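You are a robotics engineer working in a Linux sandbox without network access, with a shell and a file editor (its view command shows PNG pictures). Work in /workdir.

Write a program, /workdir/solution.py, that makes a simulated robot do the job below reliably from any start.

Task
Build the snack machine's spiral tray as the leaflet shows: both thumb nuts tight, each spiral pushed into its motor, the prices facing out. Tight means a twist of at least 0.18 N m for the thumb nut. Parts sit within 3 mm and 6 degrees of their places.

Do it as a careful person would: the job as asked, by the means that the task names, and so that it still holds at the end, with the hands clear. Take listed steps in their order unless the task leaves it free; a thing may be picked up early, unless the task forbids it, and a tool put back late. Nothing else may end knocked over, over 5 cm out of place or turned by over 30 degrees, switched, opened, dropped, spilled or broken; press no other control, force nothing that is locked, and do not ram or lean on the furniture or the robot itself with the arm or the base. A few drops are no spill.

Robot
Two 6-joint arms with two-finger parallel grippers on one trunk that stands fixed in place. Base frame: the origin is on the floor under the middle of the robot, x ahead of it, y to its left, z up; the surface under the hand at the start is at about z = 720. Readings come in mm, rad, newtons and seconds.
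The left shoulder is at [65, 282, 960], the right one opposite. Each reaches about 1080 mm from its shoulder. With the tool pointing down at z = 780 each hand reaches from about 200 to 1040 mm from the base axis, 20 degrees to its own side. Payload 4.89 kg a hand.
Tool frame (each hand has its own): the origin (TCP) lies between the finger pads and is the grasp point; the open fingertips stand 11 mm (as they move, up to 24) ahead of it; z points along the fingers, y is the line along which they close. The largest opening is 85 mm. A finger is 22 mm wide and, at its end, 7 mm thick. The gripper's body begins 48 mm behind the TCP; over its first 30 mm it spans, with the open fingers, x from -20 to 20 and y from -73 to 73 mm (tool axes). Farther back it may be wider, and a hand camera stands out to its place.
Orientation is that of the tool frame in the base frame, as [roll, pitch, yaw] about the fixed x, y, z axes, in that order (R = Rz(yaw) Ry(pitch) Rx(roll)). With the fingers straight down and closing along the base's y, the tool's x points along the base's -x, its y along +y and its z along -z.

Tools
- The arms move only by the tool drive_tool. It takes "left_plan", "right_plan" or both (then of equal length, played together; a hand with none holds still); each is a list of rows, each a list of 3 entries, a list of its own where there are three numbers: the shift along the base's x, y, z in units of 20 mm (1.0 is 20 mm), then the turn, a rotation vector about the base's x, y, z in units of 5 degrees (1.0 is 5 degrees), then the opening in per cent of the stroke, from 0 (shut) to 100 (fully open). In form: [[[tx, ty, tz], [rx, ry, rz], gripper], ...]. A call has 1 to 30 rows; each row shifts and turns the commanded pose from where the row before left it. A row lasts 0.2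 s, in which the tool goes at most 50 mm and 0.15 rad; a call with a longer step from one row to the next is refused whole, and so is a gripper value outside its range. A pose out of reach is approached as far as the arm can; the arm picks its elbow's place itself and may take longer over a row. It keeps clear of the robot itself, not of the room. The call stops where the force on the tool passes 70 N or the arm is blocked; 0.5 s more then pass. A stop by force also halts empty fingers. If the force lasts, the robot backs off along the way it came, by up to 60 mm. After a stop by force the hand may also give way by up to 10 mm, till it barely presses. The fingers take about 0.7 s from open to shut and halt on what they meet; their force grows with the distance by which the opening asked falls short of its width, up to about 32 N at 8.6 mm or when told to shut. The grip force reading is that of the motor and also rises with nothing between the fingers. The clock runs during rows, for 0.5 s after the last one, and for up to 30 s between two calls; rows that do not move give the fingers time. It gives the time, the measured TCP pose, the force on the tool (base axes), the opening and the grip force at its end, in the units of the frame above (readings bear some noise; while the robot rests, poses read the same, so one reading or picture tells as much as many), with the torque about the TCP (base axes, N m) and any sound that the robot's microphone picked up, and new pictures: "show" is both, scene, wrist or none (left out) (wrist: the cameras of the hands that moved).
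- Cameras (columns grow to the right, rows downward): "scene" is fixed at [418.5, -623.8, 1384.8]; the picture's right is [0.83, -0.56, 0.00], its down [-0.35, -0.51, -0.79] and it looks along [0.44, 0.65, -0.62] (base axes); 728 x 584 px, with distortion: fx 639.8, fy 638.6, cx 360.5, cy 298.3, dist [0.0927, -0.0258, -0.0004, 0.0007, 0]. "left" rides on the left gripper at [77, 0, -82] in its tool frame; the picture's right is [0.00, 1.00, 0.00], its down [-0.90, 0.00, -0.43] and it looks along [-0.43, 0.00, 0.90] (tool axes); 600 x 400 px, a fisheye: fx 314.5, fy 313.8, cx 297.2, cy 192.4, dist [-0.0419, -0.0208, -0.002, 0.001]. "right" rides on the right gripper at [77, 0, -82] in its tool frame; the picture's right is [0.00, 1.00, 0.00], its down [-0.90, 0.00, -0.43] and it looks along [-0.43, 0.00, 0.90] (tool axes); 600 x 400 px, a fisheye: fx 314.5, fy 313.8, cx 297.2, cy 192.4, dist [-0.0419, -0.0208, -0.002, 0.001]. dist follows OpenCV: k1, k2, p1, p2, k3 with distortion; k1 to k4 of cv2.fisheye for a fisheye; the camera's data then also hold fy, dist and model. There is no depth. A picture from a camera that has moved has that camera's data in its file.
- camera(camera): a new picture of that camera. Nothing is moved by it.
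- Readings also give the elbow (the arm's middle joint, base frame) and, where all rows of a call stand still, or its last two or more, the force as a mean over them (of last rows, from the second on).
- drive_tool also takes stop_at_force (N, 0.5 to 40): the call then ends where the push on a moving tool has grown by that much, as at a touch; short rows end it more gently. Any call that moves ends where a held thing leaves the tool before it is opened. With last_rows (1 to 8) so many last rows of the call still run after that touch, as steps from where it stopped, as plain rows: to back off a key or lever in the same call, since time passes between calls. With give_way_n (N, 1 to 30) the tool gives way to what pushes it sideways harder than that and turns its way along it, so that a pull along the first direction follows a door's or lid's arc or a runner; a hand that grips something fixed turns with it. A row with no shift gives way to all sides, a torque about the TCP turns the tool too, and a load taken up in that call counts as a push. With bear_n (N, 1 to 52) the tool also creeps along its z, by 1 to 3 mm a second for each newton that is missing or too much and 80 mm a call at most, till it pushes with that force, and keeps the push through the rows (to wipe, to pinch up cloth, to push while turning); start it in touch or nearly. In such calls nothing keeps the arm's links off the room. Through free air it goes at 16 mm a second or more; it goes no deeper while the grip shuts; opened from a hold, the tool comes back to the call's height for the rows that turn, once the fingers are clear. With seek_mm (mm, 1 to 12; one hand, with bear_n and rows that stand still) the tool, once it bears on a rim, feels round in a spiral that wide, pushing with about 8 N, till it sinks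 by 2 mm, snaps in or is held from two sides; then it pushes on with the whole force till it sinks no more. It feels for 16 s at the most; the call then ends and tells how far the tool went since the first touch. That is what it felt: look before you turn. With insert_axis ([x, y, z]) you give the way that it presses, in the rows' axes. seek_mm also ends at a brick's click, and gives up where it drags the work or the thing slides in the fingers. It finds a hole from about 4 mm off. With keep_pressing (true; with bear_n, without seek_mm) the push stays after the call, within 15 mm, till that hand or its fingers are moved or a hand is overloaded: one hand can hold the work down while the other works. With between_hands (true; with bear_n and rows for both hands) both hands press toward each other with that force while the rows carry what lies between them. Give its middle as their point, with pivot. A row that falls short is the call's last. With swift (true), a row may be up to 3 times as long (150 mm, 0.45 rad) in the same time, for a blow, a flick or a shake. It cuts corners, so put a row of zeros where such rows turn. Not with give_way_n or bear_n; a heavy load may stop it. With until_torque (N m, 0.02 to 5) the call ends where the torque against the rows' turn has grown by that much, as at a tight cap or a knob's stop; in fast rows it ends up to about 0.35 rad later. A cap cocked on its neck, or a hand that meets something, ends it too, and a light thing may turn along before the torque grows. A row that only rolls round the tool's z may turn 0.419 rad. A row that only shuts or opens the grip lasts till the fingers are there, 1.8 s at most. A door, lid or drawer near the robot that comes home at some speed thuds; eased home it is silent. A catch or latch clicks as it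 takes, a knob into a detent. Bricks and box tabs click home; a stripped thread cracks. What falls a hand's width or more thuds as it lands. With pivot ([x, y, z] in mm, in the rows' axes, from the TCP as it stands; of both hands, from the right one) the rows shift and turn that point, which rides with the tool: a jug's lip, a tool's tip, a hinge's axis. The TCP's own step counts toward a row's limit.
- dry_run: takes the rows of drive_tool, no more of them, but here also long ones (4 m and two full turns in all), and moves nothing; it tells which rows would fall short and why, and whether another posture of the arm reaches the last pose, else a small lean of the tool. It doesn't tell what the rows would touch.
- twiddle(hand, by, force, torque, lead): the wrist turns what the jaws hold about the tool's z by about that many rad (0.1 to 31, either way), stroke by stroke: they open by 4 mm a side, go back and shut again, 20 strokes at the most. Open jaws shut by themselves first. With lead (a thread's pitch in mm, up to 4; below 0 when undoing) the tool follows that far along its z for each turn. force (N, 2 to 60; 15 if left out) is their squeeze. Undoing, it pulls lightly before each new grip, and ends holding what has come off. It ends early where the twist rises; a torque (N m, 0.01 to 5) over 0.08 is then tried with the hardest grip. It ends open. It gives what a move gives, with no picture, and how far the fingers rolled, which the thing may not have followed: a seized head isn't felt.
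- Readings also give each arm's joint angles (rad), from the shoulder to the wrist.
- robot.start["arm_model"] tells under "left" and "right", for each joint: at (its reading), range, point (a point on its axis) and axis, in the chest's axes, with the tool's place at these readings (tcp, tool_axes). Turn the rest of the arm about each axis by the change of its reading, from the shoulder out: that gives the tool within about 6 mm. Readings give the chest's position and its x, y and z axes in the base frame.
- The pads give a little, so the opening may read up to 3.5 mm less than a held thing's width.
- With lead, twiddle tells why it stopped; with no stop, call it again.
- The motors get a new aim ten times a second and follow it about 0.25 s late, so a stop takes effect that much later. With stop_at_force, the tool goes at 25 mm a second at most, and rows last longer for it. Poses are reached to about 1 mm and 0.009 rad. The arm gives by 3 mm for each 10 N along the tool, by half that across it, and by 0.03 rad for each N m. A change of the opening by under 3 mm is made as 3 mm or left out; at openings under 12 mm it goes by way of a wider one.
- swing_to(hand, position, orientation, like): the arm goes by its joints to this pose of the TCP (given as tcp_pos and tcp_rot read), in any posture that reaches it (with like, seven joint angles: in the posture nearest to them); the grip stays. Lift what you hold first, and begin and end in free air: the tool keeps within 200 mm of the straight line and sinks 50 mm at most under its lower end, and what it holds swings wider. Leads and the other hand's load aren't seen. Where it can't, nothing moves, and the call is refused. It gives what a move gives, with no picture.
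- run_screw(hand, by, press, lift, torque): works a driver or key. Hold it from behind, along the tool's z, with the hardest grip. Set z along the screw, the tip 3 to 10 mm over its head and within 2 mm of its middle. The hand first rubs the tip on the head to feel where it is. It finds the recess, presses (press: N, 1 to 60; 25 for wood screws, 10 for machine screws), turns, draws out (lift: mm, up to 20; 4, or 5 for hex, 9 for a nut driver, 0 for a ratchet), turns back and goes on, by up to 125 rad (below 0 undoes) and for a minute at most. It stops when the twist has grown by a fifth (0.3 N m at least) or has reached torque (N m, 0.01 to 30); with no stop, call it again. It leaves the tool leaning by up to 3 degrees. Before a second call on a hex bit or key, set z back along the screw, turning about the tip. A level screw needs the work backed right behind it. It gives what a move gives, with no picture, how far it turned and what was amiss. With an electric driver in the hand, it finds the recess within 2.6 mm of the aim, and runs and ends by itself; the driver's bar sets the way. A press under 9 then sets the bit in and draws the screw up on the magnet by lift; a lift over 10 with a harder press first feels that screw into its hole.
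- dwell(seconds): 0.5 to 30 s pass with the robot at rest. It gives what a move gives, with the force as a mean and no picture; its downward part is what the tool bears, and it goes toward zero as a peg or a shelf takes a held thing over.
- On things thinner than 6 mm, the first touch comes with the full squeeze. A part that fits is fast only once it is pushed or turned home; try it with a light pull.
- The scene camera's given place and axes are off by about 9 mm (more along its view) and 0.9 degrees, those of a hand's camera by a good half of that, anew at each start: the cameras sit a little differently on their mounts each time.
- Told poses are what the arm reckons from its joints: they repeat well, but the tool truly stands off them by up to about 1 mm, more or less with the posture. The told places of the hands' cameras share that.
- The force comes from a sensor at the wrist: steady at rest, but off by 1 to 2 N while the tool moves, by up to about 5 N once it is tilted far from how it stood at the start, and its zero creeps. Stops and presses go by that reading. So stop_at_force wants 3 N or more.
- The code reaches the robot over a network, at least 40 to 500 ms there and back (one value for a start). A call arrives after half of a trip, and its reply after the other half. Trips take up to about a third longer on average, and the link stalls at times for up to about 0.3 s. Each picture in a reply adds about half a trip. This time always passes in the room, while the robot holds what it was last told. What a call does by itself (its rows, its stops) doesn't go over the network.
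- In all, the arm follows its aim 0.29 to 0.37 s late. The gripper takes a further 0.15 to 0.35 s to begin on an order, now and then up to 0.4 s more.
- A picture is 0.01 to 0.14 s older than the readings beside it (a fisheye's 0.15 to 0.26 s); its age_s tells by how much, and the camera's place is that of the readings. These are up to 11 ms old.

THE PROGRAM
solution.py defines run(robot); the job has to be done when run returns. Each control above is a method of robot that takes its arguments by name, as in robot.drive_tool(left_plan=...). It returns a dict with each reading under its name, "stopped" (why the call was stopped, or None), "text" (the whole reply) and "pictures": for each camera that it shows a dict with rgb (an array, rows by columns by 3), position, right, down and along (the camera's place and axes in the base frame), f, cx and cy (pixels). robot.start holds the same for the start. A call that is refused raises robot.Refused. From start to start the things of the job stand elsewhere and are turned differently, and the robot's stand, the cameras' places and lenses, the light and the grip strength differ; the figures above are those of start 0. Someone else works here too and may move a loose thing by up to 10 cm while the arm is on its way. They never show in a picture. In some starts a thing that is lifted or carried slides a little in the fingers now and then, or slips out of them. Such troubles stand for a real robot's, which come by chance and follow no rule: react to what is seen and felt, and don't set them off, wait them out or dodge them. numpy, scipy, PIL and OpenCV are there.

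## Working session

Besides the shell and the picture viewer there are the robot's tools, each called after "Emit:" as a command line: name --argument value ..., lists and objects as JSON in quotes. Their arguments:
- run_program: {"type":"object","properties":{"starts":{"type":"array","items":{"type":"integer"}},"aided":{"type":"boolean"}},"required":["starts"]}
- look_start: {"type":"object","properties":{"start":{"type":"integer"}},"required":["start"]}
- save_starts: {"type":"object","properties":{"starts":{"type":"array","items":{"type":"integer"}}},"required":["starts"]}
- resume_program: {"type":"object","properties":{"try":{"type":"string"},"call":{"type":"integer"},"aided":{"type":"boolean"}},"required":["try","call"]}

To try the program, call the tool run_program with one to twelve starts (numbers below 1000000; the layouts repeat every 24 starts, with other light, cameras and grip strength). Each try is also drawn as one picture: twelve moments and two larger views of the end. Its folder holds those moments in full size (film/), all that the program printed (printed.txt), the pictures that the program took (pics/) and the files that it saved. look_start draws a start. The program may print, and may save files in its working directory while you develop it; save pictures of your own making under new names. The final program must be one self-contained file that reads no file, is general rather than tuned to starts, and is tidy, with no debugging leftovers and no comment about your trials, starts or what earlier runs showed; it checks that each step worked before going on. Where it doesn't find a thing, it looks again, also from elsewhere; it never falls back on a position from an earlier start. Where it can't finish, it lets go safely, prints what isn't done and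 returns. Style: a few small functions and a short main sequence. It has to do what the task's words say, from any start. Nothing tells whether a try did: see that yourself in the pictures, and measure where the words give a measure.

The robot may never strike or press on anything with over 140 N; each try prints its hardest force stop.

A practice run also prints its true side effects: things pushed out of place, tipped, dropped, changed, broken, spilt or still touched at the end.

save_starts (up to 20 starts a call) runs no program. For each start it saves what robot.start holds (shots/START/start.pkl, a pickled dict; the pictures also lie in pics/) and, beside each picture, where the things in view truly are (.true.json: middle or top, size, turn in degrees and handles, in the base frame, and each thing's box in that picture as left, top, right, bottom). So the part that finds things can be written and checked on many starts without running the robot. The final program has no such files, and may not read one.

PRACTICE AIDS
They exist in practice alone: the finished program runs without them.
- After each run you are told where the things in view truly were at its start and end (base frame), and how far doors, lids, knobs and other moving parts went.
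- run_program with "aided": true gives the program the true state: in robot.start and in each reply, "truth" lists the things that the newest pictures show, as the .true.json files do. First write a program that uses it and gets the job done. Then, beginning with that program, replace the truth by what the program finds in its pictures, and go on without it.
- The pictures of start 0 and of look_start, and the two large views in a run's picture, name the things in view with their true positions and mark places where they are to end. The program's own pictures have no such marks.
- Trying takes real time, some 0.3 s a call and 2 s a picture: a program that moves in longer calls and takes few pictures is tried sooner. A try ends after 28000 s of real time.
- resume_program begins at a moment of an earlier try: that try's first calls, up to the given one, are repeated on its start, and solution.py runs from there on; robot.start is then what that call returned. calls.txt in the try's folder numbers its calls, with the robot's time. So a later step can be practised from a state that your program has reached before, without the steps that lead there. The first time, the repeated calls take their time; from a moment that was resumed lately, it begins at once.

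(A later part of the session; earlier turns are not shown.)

```bash
cd /workdir && cat dev/p4_job.py
```

```text
# ---------------------------------------------------------------- choosing grasps

LIFT = 60.0       # how far the hand goes straight down to a thing and up from it
REGRASP = 5.0     # the cost of setting a thing down on the way
HANDOVER = 8.0    # the cost of passing it to the other hand
PEG = 21.0        # how far a spiral is pushed along its lane
HUB = 61.5        # where along a spiral the pads hold both its hub and its wire
TILTS = 0, 15, -15, 28, -28, 38, -38, 45, -45, 55, -55    # of the hand about the line along which it closes
LEANS = 0, 8, -8, 17, -17, 24, -24, 30, -30               # of the jaws round a spiral
ROLLS = np.array([0, 16, -16, 30, -30, 45, -45])          # that one carry can give to a spiral
MEETING = pose((640, 0, 1000), yaw=-35)


@dataclass
class Hop:
    """One carry: the grasp is the tool in the thing's frame, the goal lies in the tray's frame."""
    cost: float = np.inf
    arm: Arm = None
    grasp: np.ndarray = None
    width: float = 0.0
    goal: np.ndarray = None
    onward: 'Hop' = None    # the other hand's part, if the thing changes hands
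    swing: np.ndarray = field(default_factory=pose)    # how the shutting jaws turn the thing, in its frame
    leeway: float = 0.0     # how much wider they open for that


def closings(thing):
    """The directions along which the jaws can close on the thing, with its width."""
    axes, size = thing.pose[:3, :3].T, thing.kind.size
    ways = list(zip(axes, size))
    if thing.kind is SPIRAL:
        level = unit(np.cross(Z, axes[0]))
        ways = [(Rotation.from_rotvec(lean * axes[0], degrees=True).apply(level), size[1]) for lean in LEANS]
    if thing.kind is NUT:
        ways += [(unit(axes[0] + sign * axes[1]), size[0]) for sign in (1, -1)]
    return [(sign * axis, width) for axis, width in ways for sign in (1, -1) if width < 60 and abs(axis[2]) < 0.87]


def spots_along(thing, along, closing):
    """Where the pads may hold the thing, measured from its middle along a direction, with the cost."""
    if thing.kind is SPIRAL:
        # Away from the hub, each pad has to meet the wire well inside its edges.
        turns = np.arctan2(*(closing @ thing.pose[:3, 2:0:-1])) / (2 * np.pi)
        wire = PITCH * (0.5 + (turns + 0.23) % 0.5)
        return [(x * along @ thing.pose[:3, 0], cost) for x, cost in ((HUB, 0), (wire, 2), (wire - 1.5 * PITCH, 2))]
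    length = abs(along @ thing.pose[:3, :3]) @ thing.kind.size
    shares = (0,) if thing.kind is NUT else (0, 0.18, -0.18, 0.33, -0.33) + (0.45, -0.45) * bool(thing.kind.holder)
    # A divider that leans between two spirals can only be taken by an end.
    ends = [(s * length, 12 * abs(s)) for s in (0.48, -0.48, 0.53, -0.53) if thing.leeway and length > 100]
    return [(s * length, 12 * s ** 2 + abs(s) * length / 60) for s in shares if abs(s) * length < 55] + ends


def grasps(thing):
    """All grasps of the thing as it lies, the plainest first: cost, tool in its frame, width."""
    kind, found, back = thing.kind, [], inv(thing.pose)
    for y, width in closings(thing):
        along, frame = unit(np.cross(Z, y)), thing.pose.copy()
        frame[:3, :3] = np.column_stack([along, y, np.cross(along, y)])
        points = apply(inv(frame), thing.points())
        plain = 2 * abs(y[2]) + 1.5 * (kind in TAGS.values() and width == kind.size.min())
        for aside, spot_cost in spots_along(thing, along, y):
            depths = points[abs(points[:, 0] - aside) < 5, 2]
            top, bites = depths.min(), kind.bites + (np.ptp(depths) - 1,) * bool(np.ptp(depths) < min(kind.bites))
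            for tilt, (rank, bite) in product(TILTS if abs(aside) < 65 else [0], enumerate(bites)):
                sine, cosine = abs(np.sin(np.radians(tilt))), np.cos(np.radians(tilt))
                tips = top + bite - 11 * sine
                grip = top + 25 if kind is SPIRAL else max(tips - 9 * cosine, top + 2)
                ahead = (tips - grip) / cosine - fingertip(width)
                tool = frame @ pose((aside, 0, grip), pitch=tilt) @ pose(ahead * Z)
                cost = plain + spot_cost + rank + (tilt / (28 if bite > 8 else 14)) ** 2
                found.append((cost, back @ tool, width))
    return sorted(found, key=lambda grasp: grasp[0])


def strain(arm, thing, grasp, width, obstacles):
    """How awkward a grasp is for the arm: infinite if out of reach or in the way of things."""
    tool = thing.pose @ grasp
    if tool[2, 2] > -0.45 or not (arm.reaches(tool) and arm.reaches(backed(tool, LIFT))):
        return np.inf
    room = clearance(arm, tool, width + SPARE + thing.leeway, obstacles, thing.points()[:, 2].min())
    stretch, roll, _ = arm.posture(tool)
    awkward = max(0, stretch - 785) / 15 + 0.05 * abs(roll) + 2 * abs(tool[2, 1])
    return np.inf if room < 0.8 else 4 / min(room, 10) + awkward


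def nearby(obstacles, frame):
    """The obstacles that a hand can meet at that place."""
    return obstacles[norm(obstacles[:, :2] - frame[:2, 3], axis=1) < 150 + 2 * (obstacles[:, 2] - TABLE)]


def holds_on(bench, thing, obstacles):
    """Yields the grasps that an arm can make on the thing, the plainest first, each after its plain cost."""
    obstacles = nearby(obstacles, thing.pose)
    for plain, grasp, width in grasps(thing):
        if distance(apply(inv(grasp), thing.kind.skin), hand_boxes(width)[6:]) > 2:
            tried = 3 * sum(apart(tool, thing.pose @ grasp) < 5 for tool in bench.misses)
            for arm in bench.arms:
                if (cost := plain + tried + strain(arm, thing, grasp, width, obstacles)) < np.inf:
                    yield plain, Hop(cost, arm, grasp, width)


def pushes(thing, grasp):
    """Whether the thing can be pushed home in that grasp: a spiral needs a hold near its hub."""
    return thing.kind is not SPIRAL or grasp[0, 3] > HUB - 25


def best_hop(bench, thing, goals, obstacles):
    """The cheapest carry to one of the goals; each comes with the cost of what is left after it."""
    best, least, there = Hop(), min(left for _, left in goals), {}
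    for plain, hold in holds_on(bench, thing, obstacles):
        if plain + least + 0.8 > best.cost:
            break
        for goal, left in goals:
            if hold.cost + left + 0.4 < best.cost and (left or pushes(thing, hold.grasp)):
                placed, key = Thing(thing.kind, bench.tray.pose @ goal), tuple(goal[:2, 3])
                there[key] = there[key] if key in there else nearby(obstacles, placed.pose)
                cost = hold.cost + left + strain(hold.arm, placed, hold.grasp, hold.width, there[key])
                best = replace(hold, cost=cost, goal=goal) if cost < best.cost else best
    return best


def meeting(give, take):
    """The thing's pose for a handover: between the arms, with both hands leaning alike."""
    across = give.arm.sign * unit(take.grasp[:3, 2] - give.grasp[:3, 2])
    ahead = unit(np.cross(give.grasp[:3, 2] + take.grasp[:3, 2] - 0.05 * give.grasp[:3, 0], across))
    frame = MEETING.copy()
    frame[:3, :3] = MEETING[:3, :3] @ [ahead, across, np.cross(ahead, across)]
    return frame


def can_meet(give, take):
    frame = meeting(give, take)
    return all(one.arm.reaches(frame @ one.grasp) and distance(
        apply(inv(other.grasp) @ one.grasp @ pose(-back * Z), hand_kind(one.width + SPARE).skin),
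        hand_boxes(other.width + SPARE)) > 5 for back in (0, 12, 24) for one, other in ((give, take), (take, give)))


def best_handover(bench, thing, goals, obstacles):
    """The cheapest carry to one of the goals in which the thing changes hands."""
    gives = [hold for _, hold in islice(holds_on(bench, thing, obstacles), 100)]
    takes = [replace(hold, cost=hold.cost + left, goal=goal) for goal, left in goals
             for _, hold in islice(holds_on(bench, Thing(thing.kind, bench.tray.pose @ goal), obstacles), 100)
             if left or pushes(thing, hold.grasp)]
    pairs = [(give, take) for give, take in product(gives, takes)
             if give.arm is not take.arm and give.grasp[:3, 2] @ take.grasp[:3, 2] < 0.6]
    for give, take in sorted(pairs, key=lambda pair: pair[0].cost + pair[1].cost)[:5000]:
        if can_meet(give, take):
            return replace(give, cost=give.cost + HANDOVER + take.cost, goal=take.goal, onward=take)
    return Hop()


def roll_of(frame):
    return np.degrees(np.arctan2(*frame[2, 1:3]))


def ways_to_sit(thing, seat, any_roll=4):
    """The poses in which the thing fits the seat. A spiral may keep a roll of up to so many degrees."""
    if thing.kind is SPIRAL and abs(roll_of(thing.pose)) <= any_roll:
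        return [seat @ pose(roll=roll_of(thing.pose))]
    return [seat @ twin for twin in thing.kind.twins]


def stopovers(bench, thing, seat, obstacles):
    """Free places in the tray where the thing can wait for another grasp."""
    kind = thing.kind
    if kind is SPIRAL:
        return [pose(-PEG * X) @ seat @ pose(roll=roll) for roll in np.r_[0, roll_of(thing.pose) + ROLLS]]
    if kind.holder:
        seats = [seat for other, seat in SEATS if (other.size == kind.size).all()]
        return [seat @ flip for seat in seats for flip in FLIPS[:2] if not any(
            norm(apply(bench.tray.pose, seat[:3, 3]) - t.pose[:3, 3]) < 20 for t in bench.things(thing)[1:])]
    up, lying = thing.pose[2, :3], [way for rest in kind.rests[1:] for way in (rest, rest.T)]
    rests = [UPRIGHT] + [rest for rest in lying if rest[2, :3] @ up > 0.7 * up[2] + 0.5]
    spots = [pose((x, y, FLOOR + kind.half_height(rest)), yaw) @ rest for rest in rests
             for x, y in ((-45, -112), (-45, 0), (-45, 112), (10, -75), (10, 75)) for yaw in range(0, 360, 45)]
    points = apply(inv(bench.tray.pose), nearby(obstacles, bench.tray.pose))
    return [spot for spot in spots if distance(apply(inv(spot), points), kind.boxes) > 4]


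def route(bench, thing, seat, obstacles, stops=2):
    """One hand's next carry on the thing's way to its seat: straight there, or to a stopover."""
    goals = [(way, 0.0) for way in ways_to_sit(thing, seat)]
    if thing.kind is SPIRAL:
        goals += [(spot, REGRASP + 3 + abs(roll_of(spot)) / 3) for spot in stopovers(bench, thing, seat, obstacles)]
        return best_hop(bench, thing, goals, obstacles)
    hop = best_hop(bench, thing, goals, obstacles)
    untried = stopovers(bench, thing, seat, obstacles) if stops and hop.cost > REGRASP + 3 else []
    while untried:
        hopes = [(spot, REGRASP + 3 + 12 * (spot[2, 2] < 0.5)) for spot in untried]
        hop = best_hop(bench, thing, goals + hopes, obstacles)
        if not any(hop.goal is spot for spot in untried):
            return hop
        untried = [spot for spot in untried if spot is not hop.goal]
        onward = route(bench, Thing(thing.kind, bench.tray.pose @ hop.goal), seat, obstacles, stops - 1)
        goals.append((hop.goal, REGRASP + onward.cost))
        if onward.cost < 3 + 12 * (hop.goal[2, 2] < 0.5) + 2:
            break
    return best_hop(bench, thing, goals, obstacles) if len(goals) > 1 else hop


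def swung(thing):
    """The thing as the jaws can turn it: a motor on the table, a leaning plate upright by its top edge."""
    if thing.kind is MOTOR:
        return [Thing(MOTOR, turned(thing.pose, a), 0.6 * abs(a)) for a in (10, -10, 20, -20, 30, -30, 40, -40)]
    face = thing.pose[:3, thing.kind.size.argmin()]
    if not thing.kind.holder or abs(face[2]) > 0.9:
        return []
    slope, lean = unit(Z - face[2] * face), np.arcsin(face[2])
    edge = thing.pose[:3, 3] + slope * (abs(slope @ thing.pose[:3, :3]) @ thing.kind.size / 2 - 7)
    swing = nudged(pose(edge), np.r_[0, 0, 0, lean * np.cross(slope, face)]) @ pose(-edge)
    return [Thing(thing.kind, swing @ thing.pose, 14 * abs(np.tan(lean)))]


def plan(bench, thing, seat):
    """The best next carry. A thing that has fallen over may be passed from hand to hand to right it."""
    obstacles = bench.obstacles(thing)
    hops = [route(bench, thing, seat, obstacles)]
    for aimed in swung(thing):
        if not hops[0].arm:
            hop = route(bench, aimed, seat, obstacles)
            hops[0] = replace(hop, swing=inv(thing.pose) @ aimed.pose, leeway=aimed.leeway)
    if hops[0].cost > (HANDOVER + 4 if thing.pose[2, 2] < 0.9 and thing.kind is not SPIRAL else 3 * HANDOVER):
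        goals = [(way, 0.0) for way in ways_to_sit(thing, seat)]
        goals += [(spot, REGRASP + 3) for spot in stopovers(bench, thing, seat, obstacles) if spot[2, 2] > 0.99][:8]
        hops.append(best_handover(bench, thing, goals, obstacles))
    return min(hops, key=lambda hop: hop.cost)


# ---------------------------------------------------------------- handling

NEAREST = 570.0    # nothing is drawn nearer to the robot than this
# How freely a fit may move a held thing, in the tool's axes: as it was taken, and after a slide.
GRIPPED, SLIDING = (0.08, 1, 0.02, 0.001, 0.001, 0.002), (4, 1, 4, 0.003, 0.15, 0.003)


def close_in(arm, tool, depth, back=Z):
    """Lowers the open hand over a thing, minding the last part of the way."""
    arm.settle(pose((depth + 6) * back) @ tool)
    if arm.feel(offset(arm.tool, tool)[:3] @ back * back, 8, stride=4) > 1.5:
        raise Trouble('something is in the way of the fingers')


def grip(thing, hop, back):
    """Takes hold of the thing, coming from that side. Returns its pose in the tool's frame."""
    arm, aimed = hop.arm, inv(hop.grasp)
    close_in(arm, thing.pose @ hop.grasp, thing.kind.bites[0], back)
    # Jaws that shut on nothing would push their tips into the table.
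    for opening in (hop.width - 10, 0) if hop.width > 20 else (0,):
        arm.jaws(opening)
        # A leaning plate only comes upright as it is lifted.
        cocked = np.clip(arm.gap - hop.width, 0, hop.leeway * bool(thing.kind.holder))
        if abs(arm.gap - cocked - hop.width + 1) > 2 + hop.width / 20:
            raise Trouble(f'the jaws missed the {thing.kind.name}')
    arm.load = apply(aimed, corners(thing.kind.boxes))
    return nudged(aimed, offset(aimed, inv(arm.tool) @ thing.pose) * [1, 0, 1, 0, 1, 0])


def pick(bench, thing, hop):
    """Finds the thing once more from above and grips it. Returns its pose in the tool's frame."""
    arm, tool = hop.arm, thing.pose @ hop.swing @ hop.grasp
    arm.opening = hop.width + SPARE + hop.leeway
    bench.bring(arm, backed(tool, LIFT))
    seen, score = judge([arm.shoot()], thing, (3, 3, 0.05, 0.001, 0.001, 0.02), bench.things(thing), (1.5, 3))
    if score < DOUBTFUL - 0.05:
        raise Trouble(f'the {thing.kind.name} has been moved')
    # Where a divider ends is seen better from its sides.
    thing.pose = seen.pose @ pose((inv(seen.pose) @ thing.pose)[0, 3] * X * (thing.kind is DIVIDER)) @ hop.swing
    return grip(thing, hop, upward(tool))


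def in_hand(thing, hop, held, shots, trust=0.15):
    """The held thing as the shots show it: as it was gripped, unless it is seen to have slid."""
    arm = hop.arm
    if not arm.holds(hop.width):
        raise Trouble(f'the {thing.kind.name} slipped out')
< truncated lines 278-301 >
...tool @ pose(-150 * Z), stride=20)


def sight(bench, thing, hop, held, trust=0.15):
    """Measures the tray and the held thing in one picture. Returns the thing's pose in the tool."""
    shots = [hop.arm.shoot()]
    seen = in_hand(thing, hop, held, shots, trust)
    bench.follow_tray(shots, [seen])
    return inv(hop.arm.tool) @ seen.pose


def sink(arm, goal, depth):
    """Lowers the held thing into its seat, feeling for it from the rim. True if it went home."""
    arm.settle(raised(goal, depth + 10))
    arm.feel((goal[2, 3] - 6 - arm.tool[2, 3]) * Z, 8 if depth else 4)
    if depth and arm.tool[2, 3] - goal[2, 3] > depth / 2:
        arm.seek()
    return arm.tool[2, 3] - goal[2, 3] < max(depth - 4, 5)


def plug(arm, along):
    """Pushes the peg of the spiral that lies in its lane into the motor. True if it went home."""
    arm.rise(0.8)
    start = arm.tool
    if arm.feel((PEG + 12) * along, 7, stride=1.0) < 17:
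        return True
    arm.move(start, stride=10)
    return False


def unplug(bench, thing, arm):
    """Draws a gripped spiral back along its lane if its peg is in a motor or under the bar."""
    beyond = apply(inv(bench.tray.pose), thing.points())[:, 0].max() - 74
    if thing.kind is SPIRAL and lies_on(bench.tray, thing) and beyond > 0:
        arm.move(pose(-beyond * bench.tray.pose[:3, 0]) @ arm.tool, stride=4)


def place(bench, thing, hop, gripped, seated):
    """Carries the gripped thing to the hop's goal and sets it in."""
    arm, kind = hop.arm, thing.kind
    depth = kind.depth if seated or kind.holder else 0
    plugged = seated and kind is SPIRAL
    landing = pose(-PEG * X * plugged) @ hop.goal
    bench.bring(arm, raised(bench.tray.pose @ landing @ inv(gripped), LIFT + 20))
    held = sight(bench, thing, hop, gripped)
    for trust in (0.15, 0, 0.3, 0):
        arm.move(raised(bench.tray.pose @ landing @ inv(held), depth + 12), stride=20)
        held = sight(bench, thing, hop, gripped, trust)
        home = sink(arm, bench.tray.pose @ landing @ inv(held), depth)
        if plug(arm, bench.tray.pose[:3, 0]) if plugged else home:
            thing.pose = bench.tray.pose @ hop.goal
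            return
    raise Trouble(f'the {kind.name} does not go in')


def let_go(arm, width):
    arm.jaws(width + SPARE)
    arm.move(backed(arm.tool, LIFT), stride=20)


def whereabouts(bench, thing, lost, goal):
    """Where to look first for a thing that left the fingers at that pose."""
    if norm((lost - bench.tray.pose @ goal)[:2, 3]) < 20:
        return bench.tray.pose @ goal
    return pose((*(lost - thing.pose)[:2, 3], 0)) @ thing.pose


def put_down(bench, thing, hop, held, origin):
    """After trouble: takes the thing back to the tool pose where it was gripped, if it is still held."""
    arm = hop.arm
    arm.jaws(0)
    if arm.holds(hop.width) and origin is not None:
        arm.rise(20)
        bench.bring(arm, backed(origin, LIFT))
        sink(arm, origin, 25 if thing.kind.holder and abs(thing.pose[2, 2]) > 0.9 else 0)
    else:
        thing.pose = whereabouts(bench, thing, arm.tool @ held, hop.goal)


def carry(bench, thing, hop, seated):
    """Makes one hop. A thing that cannot be set in goes back to where it came from."""
    tool, held = thing.pose @ hop.grasp, None
    try:
        held = pick(bench, thing, hop)
        unplug(bench, thing, hop.arm)
        origin = hop.arm.tool
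        bench.loose.remove(thing)
        hop.arm.move(raised(origin, LIFT) if thing.kind is SPIRAL else backed(origin, LIFT), stride=20)
        if hop.onward:
            held, hop, origin = hand_over(bench, thing, hop, held), hop.onward, None
        place(bench, thing, hop, held, seated)
    except Trouble:
        bench.misses += [tool, tool @ pose(yaw=180)]
        if thing not in bench.loose:
            put_down(bench, thing, hop, held, origin)
        raise
    finally:
        bench.loose = [t for t in bench.loose if t is not thing] + [thing]
        let_go(hop.arm, hop.width)


def headings(thing, step):
    """Angles all round, beginning along the thing's length."""
    return np.degrees(np.arctan2(*thing.pose[1::-1, thing.kind.size.argmax()])) + np.arange(0, 360, step)


def roomier(thing, obstacles):
    """The level shifts that keep the thing well on the table, the least crowded first."""
    def crowding(shift):
        local = [apply(inv(thing.pose), obstacles - share * shift) for share in (0.3, 0.6, 1)]
        return sum(np.exp(-gaps(points, thing.kind.boxes) / 6).sum() for points in local)

    shifts = [apply(pose(yaw=yaw), 30 * X) for yaw in headings(thing, 20)]
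    return sorted((s for s in shifts if s[0] > -1 or thing.pose[0, 3] + s[0] > NEAREST), key=crowding)


def tops(thing):
    """Places on the thing that the shut fingertips can press on."""
    points, sides = thing.points(), (thing.pose[:3, :3] * thing.kind.size).T[np.argsort(thing.kind.size)[1:]]
    return [np.r_[spot[:2], points[norm((points - spot)[:, :2], axis=1) < 10, 2].max()]
            for spot in thing.pose[:3, 3] + list(product((0, 0.25, -0.25), repeat=2)) @ sides]


def way_to_shove(bench, thing):
    """An arm, its tool with the shut fingertips on the thing, and a shift into more room."""
    obstacles = nearby(bench.obstacles(thing), thing.pose)
    tools = [pose(top + fingertip(0) * Z, yaw) @ DOWN for top in tops(thing) for yaw in headings(thing, 30)]
    for shift, room, tool, arm in product(roomier(thing, obstacles), (5, 1.5), tools, bench.arms):
        if arm.reaches(tool) and arm.reaches(pose(shift + LIFT * Z) @ tool) and all(
                clearance(arm, pose(share * shift) @ tool, 0, obstacles) > room for share in (1, 0.5, 0)):
            return arm, tool, shift
    raise Trouble(f'the {thing.kind.name} is out of reach')


def shove(bench, thing):
    """Drags a thing that the jaws cannot get at into more room."""
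    arm, tool, shift = way_to_shove(bench, thing)
    arm.opening = 0
    bench.bring(arm, raised(tool, LIFT))
    arm.settle(raised(tool, 8))
    arm.feel(-16 * Z, 4)
    arm.drive([np.r_[shift / 10, 0, 0, 0]] * 10, bear_n=6)
    arm.rise(LIFT)
    thing.pose = pose(shift) @ thing.pose


def straddle(bench, tools, width):
    """Lowers open jaws to the handiest of some tool poses at one place. Returns the arm."""
    arm = min(bench.arms, key=lambda arm: arm.posture(tools[0])[0])
    tool = min(tools, key=lambda tool: abs(arm.posture(tool)[1]))
    arm.opening = width + SPARE
    bench.bring(arm, raised(tool, LIFT))
    close_in(arm, tool, 12)
    return arm


def straighten(bench, spiral, seat):
    """Slides a spiral home by the top of its wire, where dividers keep the jaws from its sides."""
    wire = moved(SPIRAL.edges[abs(SPIRAL.edges[:, 0]) < PITCH / 2], spiral.pose)
    crest = wire[wire[:, 2].argmax()]
    tool = pose(crest[:3] + (fingertip(4) - 6) * Z, np.degrees(np.arctan2(crest[4], crest[3]))) @ DOWN
    arm = straddle(bench, [tool, turned(tool, 180)], 4)
    try:
        arm.jaws(0)
        arm.settle(nudged(arm.tool, offset(spiral.pose, bench.tray.pose @ pose(-4 * X) @ seat) * [1, 1, 0, 0, 0, 1]))
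        arm.feel(10 * bench.tray.pose[:3, 0], 7, stride=1.0)
        spiral.pose = bench.tray.pose @ seat
    finally:
        let_go(arm, 4)


# ---------------------------------------------------------------- the job

STEPS = ([(MOTOR, pose((95, y, 34))) for y in LANES.values()],
         [(BAR, pose((95, 0, 68)))],
         [(NUT, pose((95, y, 87.5))) for y in STUDS],
         [(SPIRAL, pose((0.7, y, 31))) for y in LANES.values()],
         [(DIVIDER, pose((-12, y, 32))) for y in CLIPS],
         [(TAGS[colour], pose((-108, y, 22))) for colour, y in LANES.items()])
SEATS = list(chain(*STEPS))
# How far off its seat a thing may seem (mm and rad).
PLAY = {NUT: (3, 3, 8, 0.1, 0.1, 1), SPIRAL: (2.3, 2.5, 2.5, 0.11, 0.06, 0.06)}
TIGHT_NUT = 81.5    # the height of its middle


def sits(bench, thing, seat):
    """Whether the thing was seen in that seat, the right way round."""
    allowed = PLAY.get(thing.kind, (2.6, 2.6, 2.2, 0.06, 0.06, 0.06))
    seen = inv(bench.tray.pose) @ thing.pose
    return any((abs(offset(way, seen)) < allowed).all() for way in ways_to_sit(thing, seat))


def persist(bench, step, *details):
    """Does a step. After any trouble it looks over the table again and begins the step anew."""
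    for attempt in range(7):
        try:
            if attempt:
                bench.survey(20 * (attempt % 3 - 1))
            return step(bench, *details)
        except Trouble as trouble:
            print(f'Trouble: {trouble}.')
    raise Trouble('the same step failed again and again')


def install(bench, kind, seat, fitting=True):
    """Brings a loose thing of a kind into the seat, hop by hop, and sees that it is there."""
    target = apply(bench.tray.pose, seat[:3, 3])
    things = sorted((t for t in bench.loose if t.kind is kind), key=lambda t: norm(t.pose[:3, 3] - target))
    for thing in things:
        for hops in range(7):
            bench.examine(thing)
            # A spiral that keeps rolling back, or lies beside a divider, goes in with the roll that it has.
            aim = seat if hops < 4 and bench.wanted(DIVIDER) == len(CLIPS) else ways_to_sit(thing, seat, 180)[0]
            if sits(bench, thing, aim):
                return thing
            hop = plan(bench, thing, aim)
            if hop.arm:
                carry(bench, thing, hop, fitting and norm(hop.goal[:3, 3] - seat[:3, 3]) < 1)
            elif kind is SPIRAL and apart(thing.pose, bench.tray.pose @ aim) < PEG:
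                straighten(bench, thing, aim)
            elif thing is things[-1] or lies_on(bench.tray, thing):
                shove(bench, thing)
            else:
                break
    raise Trouble(f'there is no {kind.name} that can be brought to its place')


def free_shift(bench):
    """The way over the table that brings the tray nearest without its meeting anything."""
    points = bench.obstacles(bench.tray)
    local = apply(inv(bench.tray.pose), points)
    points = points[(abs(local[:, :2]) > TRAY.size[:2] / 2).any(1)]
    room = apply(bench.tray.pose, corners(TRAY.boxes[:1]))[:, 0].min() - NEAREST
    shifts = [np.array([-x, y, 0.0]) for x in np.arange(room, 15, -10) for y in range(-40, 41, 10)]
    outline = np.array([block((*TRAY.size[:2], 200))])
    margin = min(10, distance(apply(inv(bench.tray.pose), points), outline) - 0.5)
    for shift in sorted(shifts, key=lambda s: s[0] + 0.7 * abs(s[1])):
        if all(distance(apply(inv(bench.tray.pose), points - share * shift), outline) > margin
               for share in np.linspace(1, 0.1, 10)):
            return shift
    return None


def drag_tray(bench, shift):
    """Slides the tray by its nearest middle clip, with the fingers against the walls behind that."""
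    arm, width = bench.arms[0], 10.2
    outward = bench.tray.pose[0, 0] > 0
    handle = pose((-89.5 if outward else 65, 0, FLOOR + 2.5 + fingertip(width)), 0 if outward else 180) @ DOWN
    arm.opening = width + SPARE
    bench.bring(arm, raised(bench.tray.pose @ handle, LIFT + 30))
    bench.follow_tray([arm.shoot()])
    try:
        close_in(arm, bench.tray.pose @ handle, 20)
        arm.jaws(0)
        left = arm.feel(shift, 35, stride=5)
        bench.shift_tray(pose(shift - left * unit(shift)) @ bench.tray.pose)
        arm.move(pose(4 * -unit(shift)) @ arm.tool)
    finally:
        let_go(arm, width)
    bench.follow_tray(bench.look_at(bench.tray, [Z]))


def fetch_tray(bench):
    """Draws the tray toward the robot, so that the left hand reaches straight down all over it."""
    spots = [pose((x, y, 150)) @ DOWN for x in (-108, 95) for y in (-112, 112)]
    if any(bench.arms[0].posture(bench.tray.pose @ spot)[0] > 785 for spot in spots):
        install(bench, BAR, pose((0, 0, FLOOR + 6)), fitting=False)
        if (shift := free_shift(bench)) is not None:
            drag_tray(bench, shift)


def tighten(bench, nut, seat):
    """Runs the nut down its stud until the twist rises, and sees that it has come down."""
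    for _ in range(3):
        spot = pose(apply(bench.tray.pose, (*seat[:2, 3], 0))[:3] * [1, 1, 0] + nut.pose[2, 3] * Z)
        arm = straddle(bench, [raised(spot, fingertip(28) - 1.5) @ twin @ DOWN for twin in NUT.twins], 28)
        for _ in range(6):
            stopped = arm.read(arm.robot.twiddle(hand=arm.side, by=31, force=15, torque=0.3, lead=1.0))
            if stopped:
                break
        arm.opening = arm.gap
        arm.rise(LIFT)
        bench.examine(nut)
        if 'twist' in (stopped or '') and apply(inv(bench.tray.pose), nut.pose[:3, 3])[2] < TIGHT_NUT + 2:
            return
    raise Trouble('a thumb nut does not come tight')


def fit_part(bench, kind, seat):
    thing = install(bench, kind, seat)
    if kind is NUT:
        tighten(bench, thing, seat)
    elif kind is not SPIRAL:
        thing.pose = bench.tray.pose @ seat
    bench.loose.remove(thing)
    bench.fitted.append(thing)


def empty_seats(bench, seats=SEATS):
    return [(kind, seat) for kind, seat in seats if not any(
        t.kind is kind and norm((bench.tray.pose @ seat - t.pose)[:3, 3]) < 10 for t in bench.fitted)]


def inspect(bench):
    """Looks the tray over. Parts that are not clamped and have left their seats count as loose again."""
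    shots = bench.look_at(bench.tray, [Z + 0.5 * side for side in (X, Y, -X, -Y)])
    bench.follow_tray(shots)
    for thing in [t for t in bench.fitted if t.kind not in (MOTOR, BAR, NUT) or bench.wanted(BAR)]:
        seen, score = identify(shots, thing, bench.things(thing))
        if score < DOUBTFUL or norm(offset(thing.pose, seen.pose)[:3]) > 1.8:
            thing.pose = seen.pose if score > LIKELY else thing.pose
            bench.fitted.remove(thing)
            bench.loose.append(thing)


def prepare(bench):
    persist(bench, Bench.survey)
    persist(bench, fetch_tray)


def build(bench):
    """Does the leaflet's steps in their order. Before each, what has left its seat is put right."""
    for stage in range(1, len(STEPS) + 4):
        for step in STEPS[:stage]:
            # From left to right: the seats that both hands reach stay free the longest, as stopovers.
            for kind, seat in sorted(empty_seats(bench, step), key=lambda s: -(bench.tray.pose @ s[1])[1, 3]):
                persist(bench, fit_part, kind, seat)
        persist(bench, inspect)
        if not empty_seats(bench):
            return
    raise Trouble('parts keep leaving their seats')


def withdraw(bench):
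    for arm in bench.arms:
        try:
            bench.fly(arm, arm.park)
        except (Trouble, arm.robot.Refused) as trouble:
            print(f'Not parked: {trouble}.')


def run(robot):
    bench = Bench(robot)
    try:
        prepare(bench)
        build(bench)
        print('The tray is built.')
    except (Trouble, robot.Refused) as trouble:
        print(f'Not done: {trouble}. Still to fit:', ', '.join(kind.name for kind, _ in empty_seats(bench)))
    withdraw(bench)
```

```bash
cd /workdir && cat dev/p2_vision.py
```

```text
# ---------------------------------------------------------------- seeing

# Log of red over green, of blue over green and of green, against the table top:
# in strong light, in the shade, and the spread round the line between these two.
COLOURS = {
    'pale': ((-0.02, 0.06, 0.35), (0.01, -0.01, -0.3), (0.07, 0.07, 0.3)),
    'steel': ((-0.05, 0.13, 0.45), (-0.03, 0.07, -0.4), (0.06, 0.07, 0.45)),
    'slate': ((-0.09, 0.15, -0.25), (-0.09, 0.15, -0.35), (0.06, 0.07, 0.4)),
    'black': ((-0.03, 0.1, -0.8), (-0.03, 0.1, -1.2), (0.2, 0.2, 0.4)),
    'dark': ((-0.03, 0.1, -1.2), (0.15, -0.2, -1.7), (0.25, 0.3, 0.45)),
    'print': ((0, 0.05, -0.5), (0, 0.05, -0.7), (0.15, 0.15, 0.45)),
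    'label': ((0, 0.03, 0.1), (0, 0.03, -0.6), (0.13, 0.13, 0.5)),
    'wood': ((0.26, -0.5, -0.55), (0.26, -0.5, -0.75), (0.06, 0.13, 0.55)),
    'red': ((0.45, 0, -0.75), (0.8, -0.1, -1.3), (0.2, 0.15, 0.4)),
    'blue': ((-0.24, 0.38, -0.35), (-0.55, 0.55, -0.9), (0.16, 0.13, 0.55)),
    'purple': ((0.27, 0.3, -0.3), (0.58, 0.55, -1.3), (0.14, 0.15, 0.5)),
    'orange': ((0.35, -0.25, 0.1), (0.64, -1.0, -0.95), (0.08, 0.27, 0.45)),
    'green': ((-0.4, -0.22, -0.15), (-0.75, -0.28, -0.45), (0.18, 0.14, 0.5)),
}


def likeness(shades, colour):
    light, shade, spread = np.float32(COLOURS[colour])
    away, course = (shades - light) / spread, (shade - light) / spread
    away -= (away @ course / (course @ course)).clip(0, 1)[..., None] * course
    return np.exp(-0.5 * np.einsum('...i,...i', away, away))


def sample(image, pixels):
    pixels = np.float32(pixels)
    return cv2.remap(image, pixels[..., 0], pixels[..., 1], cv2.INTER_CUBIC, borderMode=cv2.BORDER_REPLICATE)


class Shot:
    """A picture of a hand camera. The mount is the camera's true pose in its told frame."""

    def __init__(self, picture, tool, gap, mount):
        self.told, axes = pose(picture['position']), np.array([picture[k] for k in ('right', 'down', 'along')])
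        self.told[:3, :3] = Rotation.from_matrix(axes.T).as_matrix()
        self.camera, self.tool, self.fingers = self.told @ mount, tool, hand_boxes(gap)[:9] + [[-1], [1]]
        self.focal, self.centre = np.array([picture['f'], picture['fy']]), np.array([picture['cx'], picture['cy']])
        self.lens = np.r_[picture['dist'][::-1], 1]
        self.rgb = cv2.GaussianBlur(np.float32(picture['rgb']), (0, 0), 0.6)
        self.table = 0
        shades = self.shades(self.rgb[::3, ::3]).reshape(-1, 3)
        red, blue, green = shades.T
        top = (blue - red > -0.5) & (blue < -0.03) & (abs(red) < 0.25) & (green > 4.4)
        self.table = np.median(shades[top] if top.any() else shades, axis=0)

    def shades(self, rgb):
        """Colours of this picture in the terms of COLOURS."""
        return np.log(rgb.clip(0) + 10) @ np.float32([[1, 0, 0], [-1, -1, 1], [0, 1, 0]]) - self.table

    def project(self, points):
        local = (points - self.camera[:3, 3]) @ self.camera[:3, :3]
        radius = norm(local[..., :2], axis=-1, keepdims=True) + 1e-9
        angle = np.arctan2(radius, local[..., 2:]).clip(0, 1.3)
        return local[..., :2] / radius * angle * np.polyval(self.lens, angle ** 2) * self.focal + self.centre

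    def sees(self, points, things=()):
        """Which points are in the picture and hidden neither by the fingers nor by the things."""
        eye, pixels = self.camera[:3, 3], self.project(points)
        seen = ((pixels > 3) & (pixels < np.array(self.rgb.shape[1::-1]) - 4)).all(1)
        seen &= norm((pixels - self.centre) / self.focal, axis=1) < 0.93
        for frame, boxes in [(self.tool, self.fingers)] + [(t.pose, t.kind.opaque) for t in things]:
            back = inv(frame)
            seen[seen] = ~shaded(apply(back, eye), apply(back, points[seen]), boxes)
        return seen

    def shows(self, thing, places, normals, others):
        """Which samples on the thing are in view: those on its outline or on faces that face the camera."""
        points = apply(thing.pose, places)
        faces = normals.reshape(len(points), -1, 3) @ thing.pose[:3, :3].T
        facing = (unit(self.camera[:3, 3] - points)[:, None] * faces).sum(2)
        shown = (facing.min(1) > 0.15) | ((facing.min(1) <= 0) & (facing.max(1) > 0))
        if thing.kind.holder and abs(thing.pose[2, 2]) > 0.9:
            shown &= points[:, 2] > TABLE + thing.kind.holder
        shown[shown] = self.sees(points[shown], others)
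        return shown, points[shown]


def rounded(samples, eye):
    """Where the edge samples show: a rounded edge's outline shifts with the point of view."""
    rays, middle = unit(eye - samples[:, :3]), unit(samples[:, 6:9] + samples[:, 9:12])
    outline = unit(np.cross(samples[:, 3:6], rays))
    outline *= np.sign((outline * middle).sum(1, keepdims=True))
    inner = ((rays * samples[:, 6:9]).sum(1) > 0.1) & ((rays * samples[:, 9:12]).sum(1) > 0.1)
    return samples[:, :3] + samples[:, 14:] * (outline - middle) * ~inner[:, None]


def edge_marks(shot, thing, others, slack):
    """Searches the picture across each visible edge sample of the thing.

    Returns how the samples move in the picture as the thing does, the offsets searched, the
    strength of an edge at each offset, and how far off an edge may be, all in pixels.
    """
    samples = thing.kind.edges[shot.shows(thing, thing.kind.edges[:, :3], thing.kind.edges[:, 6:12], others)[0]]
    if not len(samples):
        return None
    points = apply(thing.pose, rounded(samples, apply(inv(thing.pose), shot.camera[:3, 3])))
    pixels = shot.project(points)
    flow = np.stack([shot.project(points + 0.1 * axis) - pixels for axis in AXES], 2) * 10
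    along = unit(np.einsum('nij,nj->ni', flow, samples[:, 3:6] @ thing.pose[:3, :3].T))
    left = along[:, ::-1] * [1, -1]
    scale = shot.focal[0] / norm(points - shot.camera[:3, 3], axis=1)
    pixels += left * (samples[:, 13] * scale)[:, None]
    grain = max(1, scale.mean() / 1.8)
    reach = np.ceil(2 * slack * scale.mean() / grain + 3)
    steps = grain * np.arange(-reach, reach + 0.1, 0.5)
    rows = pixels[:, None] + steps[:, None] * left[:, None]
    profile = sum(sample(shot.rgb, rows + k * along[:, None]) for k in (-1.5, 0, 1.5)) / 3
    slope = (profile[:, 2:] - profile[:, :-2]) / (profile[:, 1:-1].mean(2, keepdims=True) + 60)
    rise = norm(slope, axis=2) * (slope.sum(2) * samples[:, 12:13] >= 0)
    before, here, after = rise[:, :-2], rise[:, 1:-1], rise[:, 2:]
    strength = ((here > before) & (here >= after)) * here ** 2 / (here ** 2 + 0.03 ** 2)
    places = steps[2:-2] + grain * (0.25 * (after - before) / (2 * here - before - after + 1e-9)).clip(-0.25, 0.25)
    push = np.einsum('ni,nij->nj', left, flow)
    motion = np.hstack([push, np.cross(points - thing.pose[:3, 3], push)])
    return motion, places, strength, np.hypot(slack * scale, 0.8 * grain)[:, None]


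def fit(shots, thing, spread, others=(), slack=3.0, axes=AXES):
    """Lays the thing's edges on the pictures, starting up to slack mm off.

    The spread says how freely it may shift (mm) and turn (rad) along and about the axes.
    Returns the fitted thing and the share of its edges that the pictures bear out.
    """
    step, firmness, share = np.zeros(6), np.array(spread, float) ** -2, 0.0
    for width in slack * np.array([1, 0.5, 0.2, 0]):
        here = Thing(thing.kind, nudged(thing.pose, step, axes))
        marks = [m for shot in shots if (m := edge_marks(shot, here, others, width)) is not None]
        if sum(len(m[0]) for m in marks) < 12:
            return thing, 0.0
        move = np.zeros(6)
        for _ in range(4):
            matrix, vector, found = np.diag(firmness), -firmness * step, []
            for motion, places, strength, tolerance in marks:
                motion = motion @ np.kron(np.eye(2), axes)
                weight = strength * np.exp(-0.5 * ((places - (motion @ move)[:, None]) / tolerance) ** 2)
                mass = weight.sum(1) + 0.2
                matrix += motion.T * (weight.sum(1) / mass) @ motion
                vector += motion.T @ ((weight * places).sum(1) / mass)
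                found.append(weight.max(1))
            move = np.linalg.solve(matrix, vector)
        step, found = step + move, np.concatenate(found)
        share = found.sum() / (len(found) + 10)
    return Thing(thing.kind, nudged(thing.pose, step, axes)), share


def paint_match(shots, thing, others=()):
    """How well the pictures show the thing's colours, from 0 to 1."""
    scores, weights = [], []
    for colour, samples in thing.kind.paint:
        shown = [(shot, shot.shows(thing, samples[:, :3], samples[:, 3:], others)[1]) for shot in shots]
        shades = [shot.shades(sample(shot.rgb, shot.project(seen)[None])[0]) for shot, seen in shown if len(seen)]
        if shades:
            scores.append(likeness(np.vstack(shades), colour).mean())
            weights.append(min(sum(map(len, shades)), 16))
    return np.exp(np.average(np.log(np.add(scores, 0.02)), weights=weights)) if scores else 0.0


CELL = 1.5
WORK_AREA = (490, 1200), (-510, 800)


class Overview:
    """The shots redrawn as plans of an area, each plan for things at one height."""

    def __init__(self, shots, area=WORK_AREA):
        self.shots = shots
        self.grid = np.stack(np.meshgrid(*[np.arange(*span, CELL) for span in area], [TABLE]), -1)[:, :, 0]

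    def plan(self, height, colours):
        """Images at that height: two of edges (with their direction doubled) and one for each colour."""
        coarse, sums = self.grid[::4, ::4] + height * Z, np.zeros((3 + len(colours), *self.grid.shape[:2]), np.float32)
        for shot in self.shots:
            rays = shot.camera[:3, 3] - coarse
            seen = shot.sees(coarse.reshape(-1, 3)).reshape(coarse.shape[:2])
            weight = seen * (200 * rays[..., 2] / (rays ** 2).sum(2)) ** 2
            left, top, width, depth = 4 * np.array(cv2.boundingRect(np.uint8(weight > 0.03)))
            part = sums[:, top:top + depth, left:left + width]
            if part.size:
                enlarge = np.array([[4, 0, -left], [0, 4, -top]], float)
                weight, pixels = (cv2.warpAffine(np.float32(image), enlarge, part.shape[:0:-1],
                                                 borderMode=cv2.BORDER_REPLICATE)
                                  for image in (weight, shot.project(coarse)))
                rgb = sample(shot.rgb, pixels)
                tone, shades = np.log(rgb.clip(0) + 60), shot.shades(rgb)
                slope = cv2.Sobel(tone, -1, 1, 0, scale=0.125) + 1j * cv2.Sobel(tone, -1, 0, 1, scale=0.125)
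                edges = np.einsum('ijk,ijk->ij', slope, slope)
                edges /= abs(edges) + 0.03 ** 2
                paints = [likeness(shades, colour) for colour in colours]
                part += weight * np.stack([np.ones_like(weight), edges.real, edges.imag, *paints])
        return sums[1:] / (sums[0] + 0.02)

    def guesses(self, kind, rest, others=()):
        """Yields the likeliest things of a kind that lie in that way, clear of the others (tray first)."""
        level, edges = kind.sketch or (kind.half_height(rest), kind.edges)
        middle = kind.half_height(rest) + kind.rack * (rest is UPRIGHT)
        height, turn = round(middle + level), rest[:3, :3].T
        edges = np.hstack([edges[:, :3] @ turn, edges[:, 3:6] @ turn])
        edges = edges[(abs(edges[:, 2] - level) < 2.1) & (abs(edges[:, 5]) < 0.1)]
        edges = edges[::len(edges) // 50 + 1]
        tops = [(colour, samples[(samples[:, 3:] @ turn)[:, 2] > 0.5, :3] @ turn) for colour, samples in kind.paint]
        tops = [(colour, top) for colour, top in tops if len(top)]
        radius = int(norm(kind.size) / 2 / CELL) + 10
        images = [np.pad(image, radius) for image in self.plan(height, [colour for colour, _ in tops])]
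        stride = 1 + radius // 70
        grid, (rows, columns) = self.grid[::stride, ::stride] + middle * Z, self.grid.shape[:2]
        best, yaws = np.full(grid.shape[:2], -9.0), np.zeros(grid.shape[:2])
        for yaw in np.arange(*kind.yaws, min(9, 150 * stride / radius)):
            spin, score = np.exp(1j * np.radians(yaw)), np.zeros(best.shape, np.float32)
            across = -((edges[:, 3] + 1j * edges[:, 4]) * spin) ** 2
            terms = [(edges, across.real), (edges, across.imag)] + [(top, np.ones(len(top))) for _, top in tops]
            for image, (points, values) in zip(images, terms):
                for spot, value in zip((points[:, 0] + 1j * points[:, 1]) * spin / CELL, values):
                    row, column = radius + round(spot.imag), radius + round(spot.real)
                    window = image[row:row + rows:stride, column:column + columns:stride]
                    score += np.float32(value / len(points)) * window
            yaws[score > best], best = yaw, np.maximum(best, score)
        while best.max() > -9:
            cell = np.unravel_index(best.argmax(), best.shape)
            guess = Thing(kind, pose(grid[cell], yaws[cell]) @ rest)
            near = (abs(apply(inv(guess.pose), grid)) < 0.25 * kind.size + 5).all(2)
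            best[near] = -9
            if others and lies_on(others[0], guess):
                guess.pose[2, 3] = TABLE + FLOOR + kind.half_height(rest)
                if kind.holder and rest is UPRIGHT:
                    continue
            if not any(overlaps(guess, other) for other in others):
                yield guess


class Volume:
    """Plans of the room round a thing, one above the other, to find it however it lies."""
    VOXEL = np.array([CELL, CELL, 3])

    def __init__(self, shots, thing, reach, others):
        self.kind, middle, half = thing.kind, thing.pose[:2, 3], reach + norm(thing.kind.size) / 2
        self.room = np.r_[middle - reach, TABLE], np.r_[middle + reach, TABLE + 100]
        view, colours = Overview(shots, np.add.outer(middle, (-half, half))), [c for c, _ in self.kind.paint]
        self.images = np.stack([view.plan(height, colours).T for height in range(0, 120, 3)], 2)
        self.origin, known = view.grid[0, 0], np.zeros(self.images.shape[:3], bool)
        for other in others[1:]:
            known[self.cells(other.points())] |= other.kind is not SPIRAL
        self.images[binary_dilation(known)] = 0

    def cells(self, points):
        index = np.rint((points - self.origin) / self.VOXEL).astype(int)
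        return tuple(np.moveaxis(index.clip(0, np.array(self.images.shape[:3]) - 1), -1, 0))

    def scores(self, images, places, turns):
        """How well the upper edges and faces of the thing match the images in each of these poses."""
        def under(samples):
            return images[self.cells(places[:, None] + samples[:, :3] @ turns.transpose(0, 2, 1))]

        edges = self.kind.edges[::len(self.kind.edges) // 60 + 1]
        along = (turns[:, 0] + 1j * turns[:, 1]) @ edges[:, 3:6].T
        match = -(under(edges)[..., :2] @ [1, -1j] * along ** 2).real
        upper = turns[:, 2] @ (edges[:, 6:9] + edges[:, 9:12]).T > -0.3
        score, painted, weight = (match * upper).sum(1) / upper.sum(1), 0, 1
        for layer, (_, samples) in enumerate(self.kind.paint, 2):
            samples = samples[::len(samples) // 24 + 1]
            upper = (turns[:, 2] @ samples[:, 3:].T + 0.3).clip(0)
            painted, weight = painted + (under(samples)[..., layer] * upper).sum(1), weight + upper.sum(1)
        sunk = TABLE - 2 + abs(turns[:, 2]) @ self.kind.size / 2 - places[:, 2]
        return score + 0.5 * painted / weight - 0.03 * sunk.clip(0)

    def climb(self):
        """Lets random poses climb up the scores, in ever sharper images. Returns them, the best first."""
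        chance, size = np.random.default_rng(0), self.kind.size
        places, turns = chance.uniform(*self.room, (40000, 3)), Rotation.random(40000, chance).as_matrix()
        levers = np.sqrt(size @ size - size ** 2) / 2
        for blur, count in ((6, 4000), (3, 1500), (1.5, 500)):
            images = gaussian_filter(self.images, (*blur / self.VOXEL, 0))
            images[..., :2] *= (blur + 1) / 2
            scores = self.scores(images, places, turns)
            places, turns, scores = (values[np.argsort(-scores)[:count]] for values in (places, turns, scores))
            for _ in range(60):
                steps = blur * chance.normal(size=(count, 6)) * chance.choice([0, 0.5, 1.5], (count, 6))
                trial = places + steps[:, :3], turns @ Rotation.from_rotvec(steps[:, 3:] / levers).as_matrix()
                trial += self.scores(images, *trial),
                better = trial[2] > scores
                places[better], turns[better], scores[better] = (values[better] for values in trial)
        return [np.block([[turns[i], places[i, :, None]], [0, 0, 0, 1]]) for i in np.argsort(-scores)]

    def guesses(self):
        """Yields the likeliest poses of the thing, each unlike those before it."""
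        seen = []
        for frame in self.climb():
            points = apply(frame, corners([block(self.kind.size)]))
            if all(norm(points[:, None] - other, axis=2).min(1).max() > 8 for other in seen):
                seen.append(points)
                yield Thing(self.kind, frame)


# How freely a fit may shift and turn a thing.
LYING, LEANING = (8, 8, 0.5, 0.002, 0.002, 0.15), (8, 8, 5, 0.1, 0.1, 0.15)
SURE, LIKELY, DOUBTFUL = 0.57, 0.45, 0.33    # scores of a fit
MARGIN = 1.12    # by which a fit that is free to lean has to be better than one that is not


def best_shots(shots, thing, others, count=5):
    """The shots that show the most of the thing, and largest."""
    def worth(shot):
        edges = thing.kind.edges[::3]
        points = shot.shows(thing, edges[:, :3], edges[:, 6:12], others)[1]
        return (norm(points - shot.camera[:3, 3], axis=1) ** -3).sum()
    return sorted(shots, key=worth)[-count:]


def judge(shots, thing, spread, others=(), slacks=(4,)):
    """Fits the thing and scores the fit by its edges and its colours."""
    thing, share = max((fit(shots, thing, spread, others, slack) for slack in slacks), key=lambda f: f[1])
    sunk = (TABLE + thing.kind.half_height(thing.pose) - thing.pose[2, 3]) * bool(thing.kind.bites)
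    return thing, share * paint_match(shots, thing, others) ** 0.5 * np.interp(sunk, (4, 12), (1, 0))


def identify(shots, guess, others):
    """Fits a thing near the guess, every way round. Returns the best fit and its score."""
    kind, shots = guess.kind, best_shots(shots, guess, others)
    spread = LEANING if kind is SPIRAL else LYING
    usual = 0.9 if kind is SPIRAL and guess.pose[2, 2] > 0.9 else -0.9

    def merit(found):
        thing, score = found
        return score * 0.8 ** sum([thing.pose[2, 2] < usual, any(overlaps(thing, other) for other in others)])

    fits = [judge(shots, Thing(kind, guess.pose @ look), spread, others) for look in kind.looks]
    best = max(fits + [judge(shots, guess, spread, others, [1.5])], key=merit)
    fits = [judge(shots, Thing(kind, best[0].pose @ slip), spread, others) for slip in kind.slips]
    thing, score = max([best] + fits, key=merit)
    leaning, better = judge(shots, thing, LEANING, others)
    return (leaning, better) if better > MARGIN * score else (thing, score)


def lies_on(tray, thing):
    return (abs(apply(inv(tray.pose), thing.pose[:3, 3])[:2]) < TRAY.size[:2] / 2).all()


def overlaps(thing, other):
    core = (thing.kind.size / 2 - 3.5).clip(0)
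    inner = apply(inv(other.pose) @ thing.pose, thing.kind.skin[::7].clip(-core, core))
    inside = ((inner >= other.kind.boxes[:, :1]) & (inner <= other.kind.boxes[:, 1:])).all(2).any(0)
    return other.kind is not TRAY and inside.mean() > 0.1


def search(shots, thing, reach, others):
    """Looks for the thing in every pose within reach of where it was. Returns the best fit and its score."""
    fits = [(thing, 0.0)]
    for guess in islice(Volume(shots, thing, reach, others).guesses(), 25):
        guess = judge(best_shots(shots, guess, others), guess, LEANING, others)[0]
        fits.append(identify(shots, guess, others))
    return max(fits, key=lambda f: f[1] * (not any(overlaps(f[0], other) for other in others)))


def among(thing, things, within=6):
    return any(t.kind is thing.kind and norm(offset(t.pose, thing.pose)[:3]) < within for t in things)


def detect(overview, kind, count, others, expected, refuted=()):
    """Up to that many things of a kind, the surest first. Looks first where they are expected."""
    found, taken = [], list(others)
    guesses = [islice(overview.guesses(kind, rest, taken), 3 * count + 6) for rest in kind.rests]
    for guess in chain([t for t in expected if t.kind is kind], *guesses) if count else ():
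        thing, score = identify(overview.shots, guess, others)
        score += -0.1 if among(thing, refuted) else 0.1 * among(thing, expected)
        found.append((thing, score))
        if score > SURE and not any(overlaps(thing, other) for other in taken):
            taken.append(thing)
        if len(taken) == len(others) + count:
            break
    kept = []
    for thing, score in sorted(found, key=lambda f: -f[1] - 0.1 * abs(f[0].pose[2, 2])):
        if score > DOUBTFUL and not any(overlaps(thing, other) for other in kept + others):
            kept.append(thing)
    return kept[:count]


def find_tray(shots):
    """The tray as the first shot that shows it well has it, or None."""
    for shot in sorted(shots, key=lambda shot: -likeness(shot.shades(shot.rgb), 'slate').sum()):
        for guess in islice(Overview([shot]).guesses(TRAY, UPRIGHT), 3):
            tray, score = judge([shot], guess, (10, 10, 10, 0.01, 0.01, 0.05), slacks=[8])
            if score > DOUBTFUL:
                return tray
    return None


def find_racks(overview, tray):
    """Points that fill the room of the wooden racks."""
    wood = np.uint8(overview.plan(8, ['wood'])[2] > 0.3)
    wood = cv2.morphologyEx(wood, cv2.MORPH_OPEN, np.ones((3, 3), np.uint8))
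    points = overview.grid[::2, ::2][wood[::2, ::2] > 0]
    points = points[(abs(apply(inv(tray.pose), points))[:, :2] > TRAY.size[:2] / 2).any(1)]
    return np.vstack([points + 6 * Z, points + 16 * Z])


def calibrate(shots, tray):
    """The camera's mount from several shots of the tray, and the tray's pose."""
    points, guess = TRAY.edges[::5, :3], np.zeros(9)

    def split(values):
        return nudged(UPRIGHT, values[:6] * [1, 1, 1, 0.005, 0.005, 0.005]), nudged(
            tray.pose, np.r_[values[6:8], TABLE - tray.pose[2, 3], 0, 0, 0.005 * values[8]])

    def misses(values):
        mount, frame = split(values)
        for shot in shots:
            shot.camera = shot.told @ mount
        return np.concatenate([(shot.project(apply(frame, seen)) - pixels).ravel()
                               for shot, seen, pixels in sights] + [0.1 * values[:6]])

    for slack, lean in ((9, 0.001), (4, 0.002), (2, 0.01)):
        sights = []
        for shot in shots:
            seen, share = fit([shot], Thing(TRAY, split(guess)[1]), (10, 10, 10, lean, lean, 0.03), slack=slack)
            shown = points[shot.sees(apply(seen.pose, points))]
            sights.append((shot, shown, shot.project(apply(seen.pose, shown))))
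        guess = least_squares(misses, guess, loss='cauchy').x
        residual = misses(guess)
    return *split(guess), np.median(abs(residual))
```

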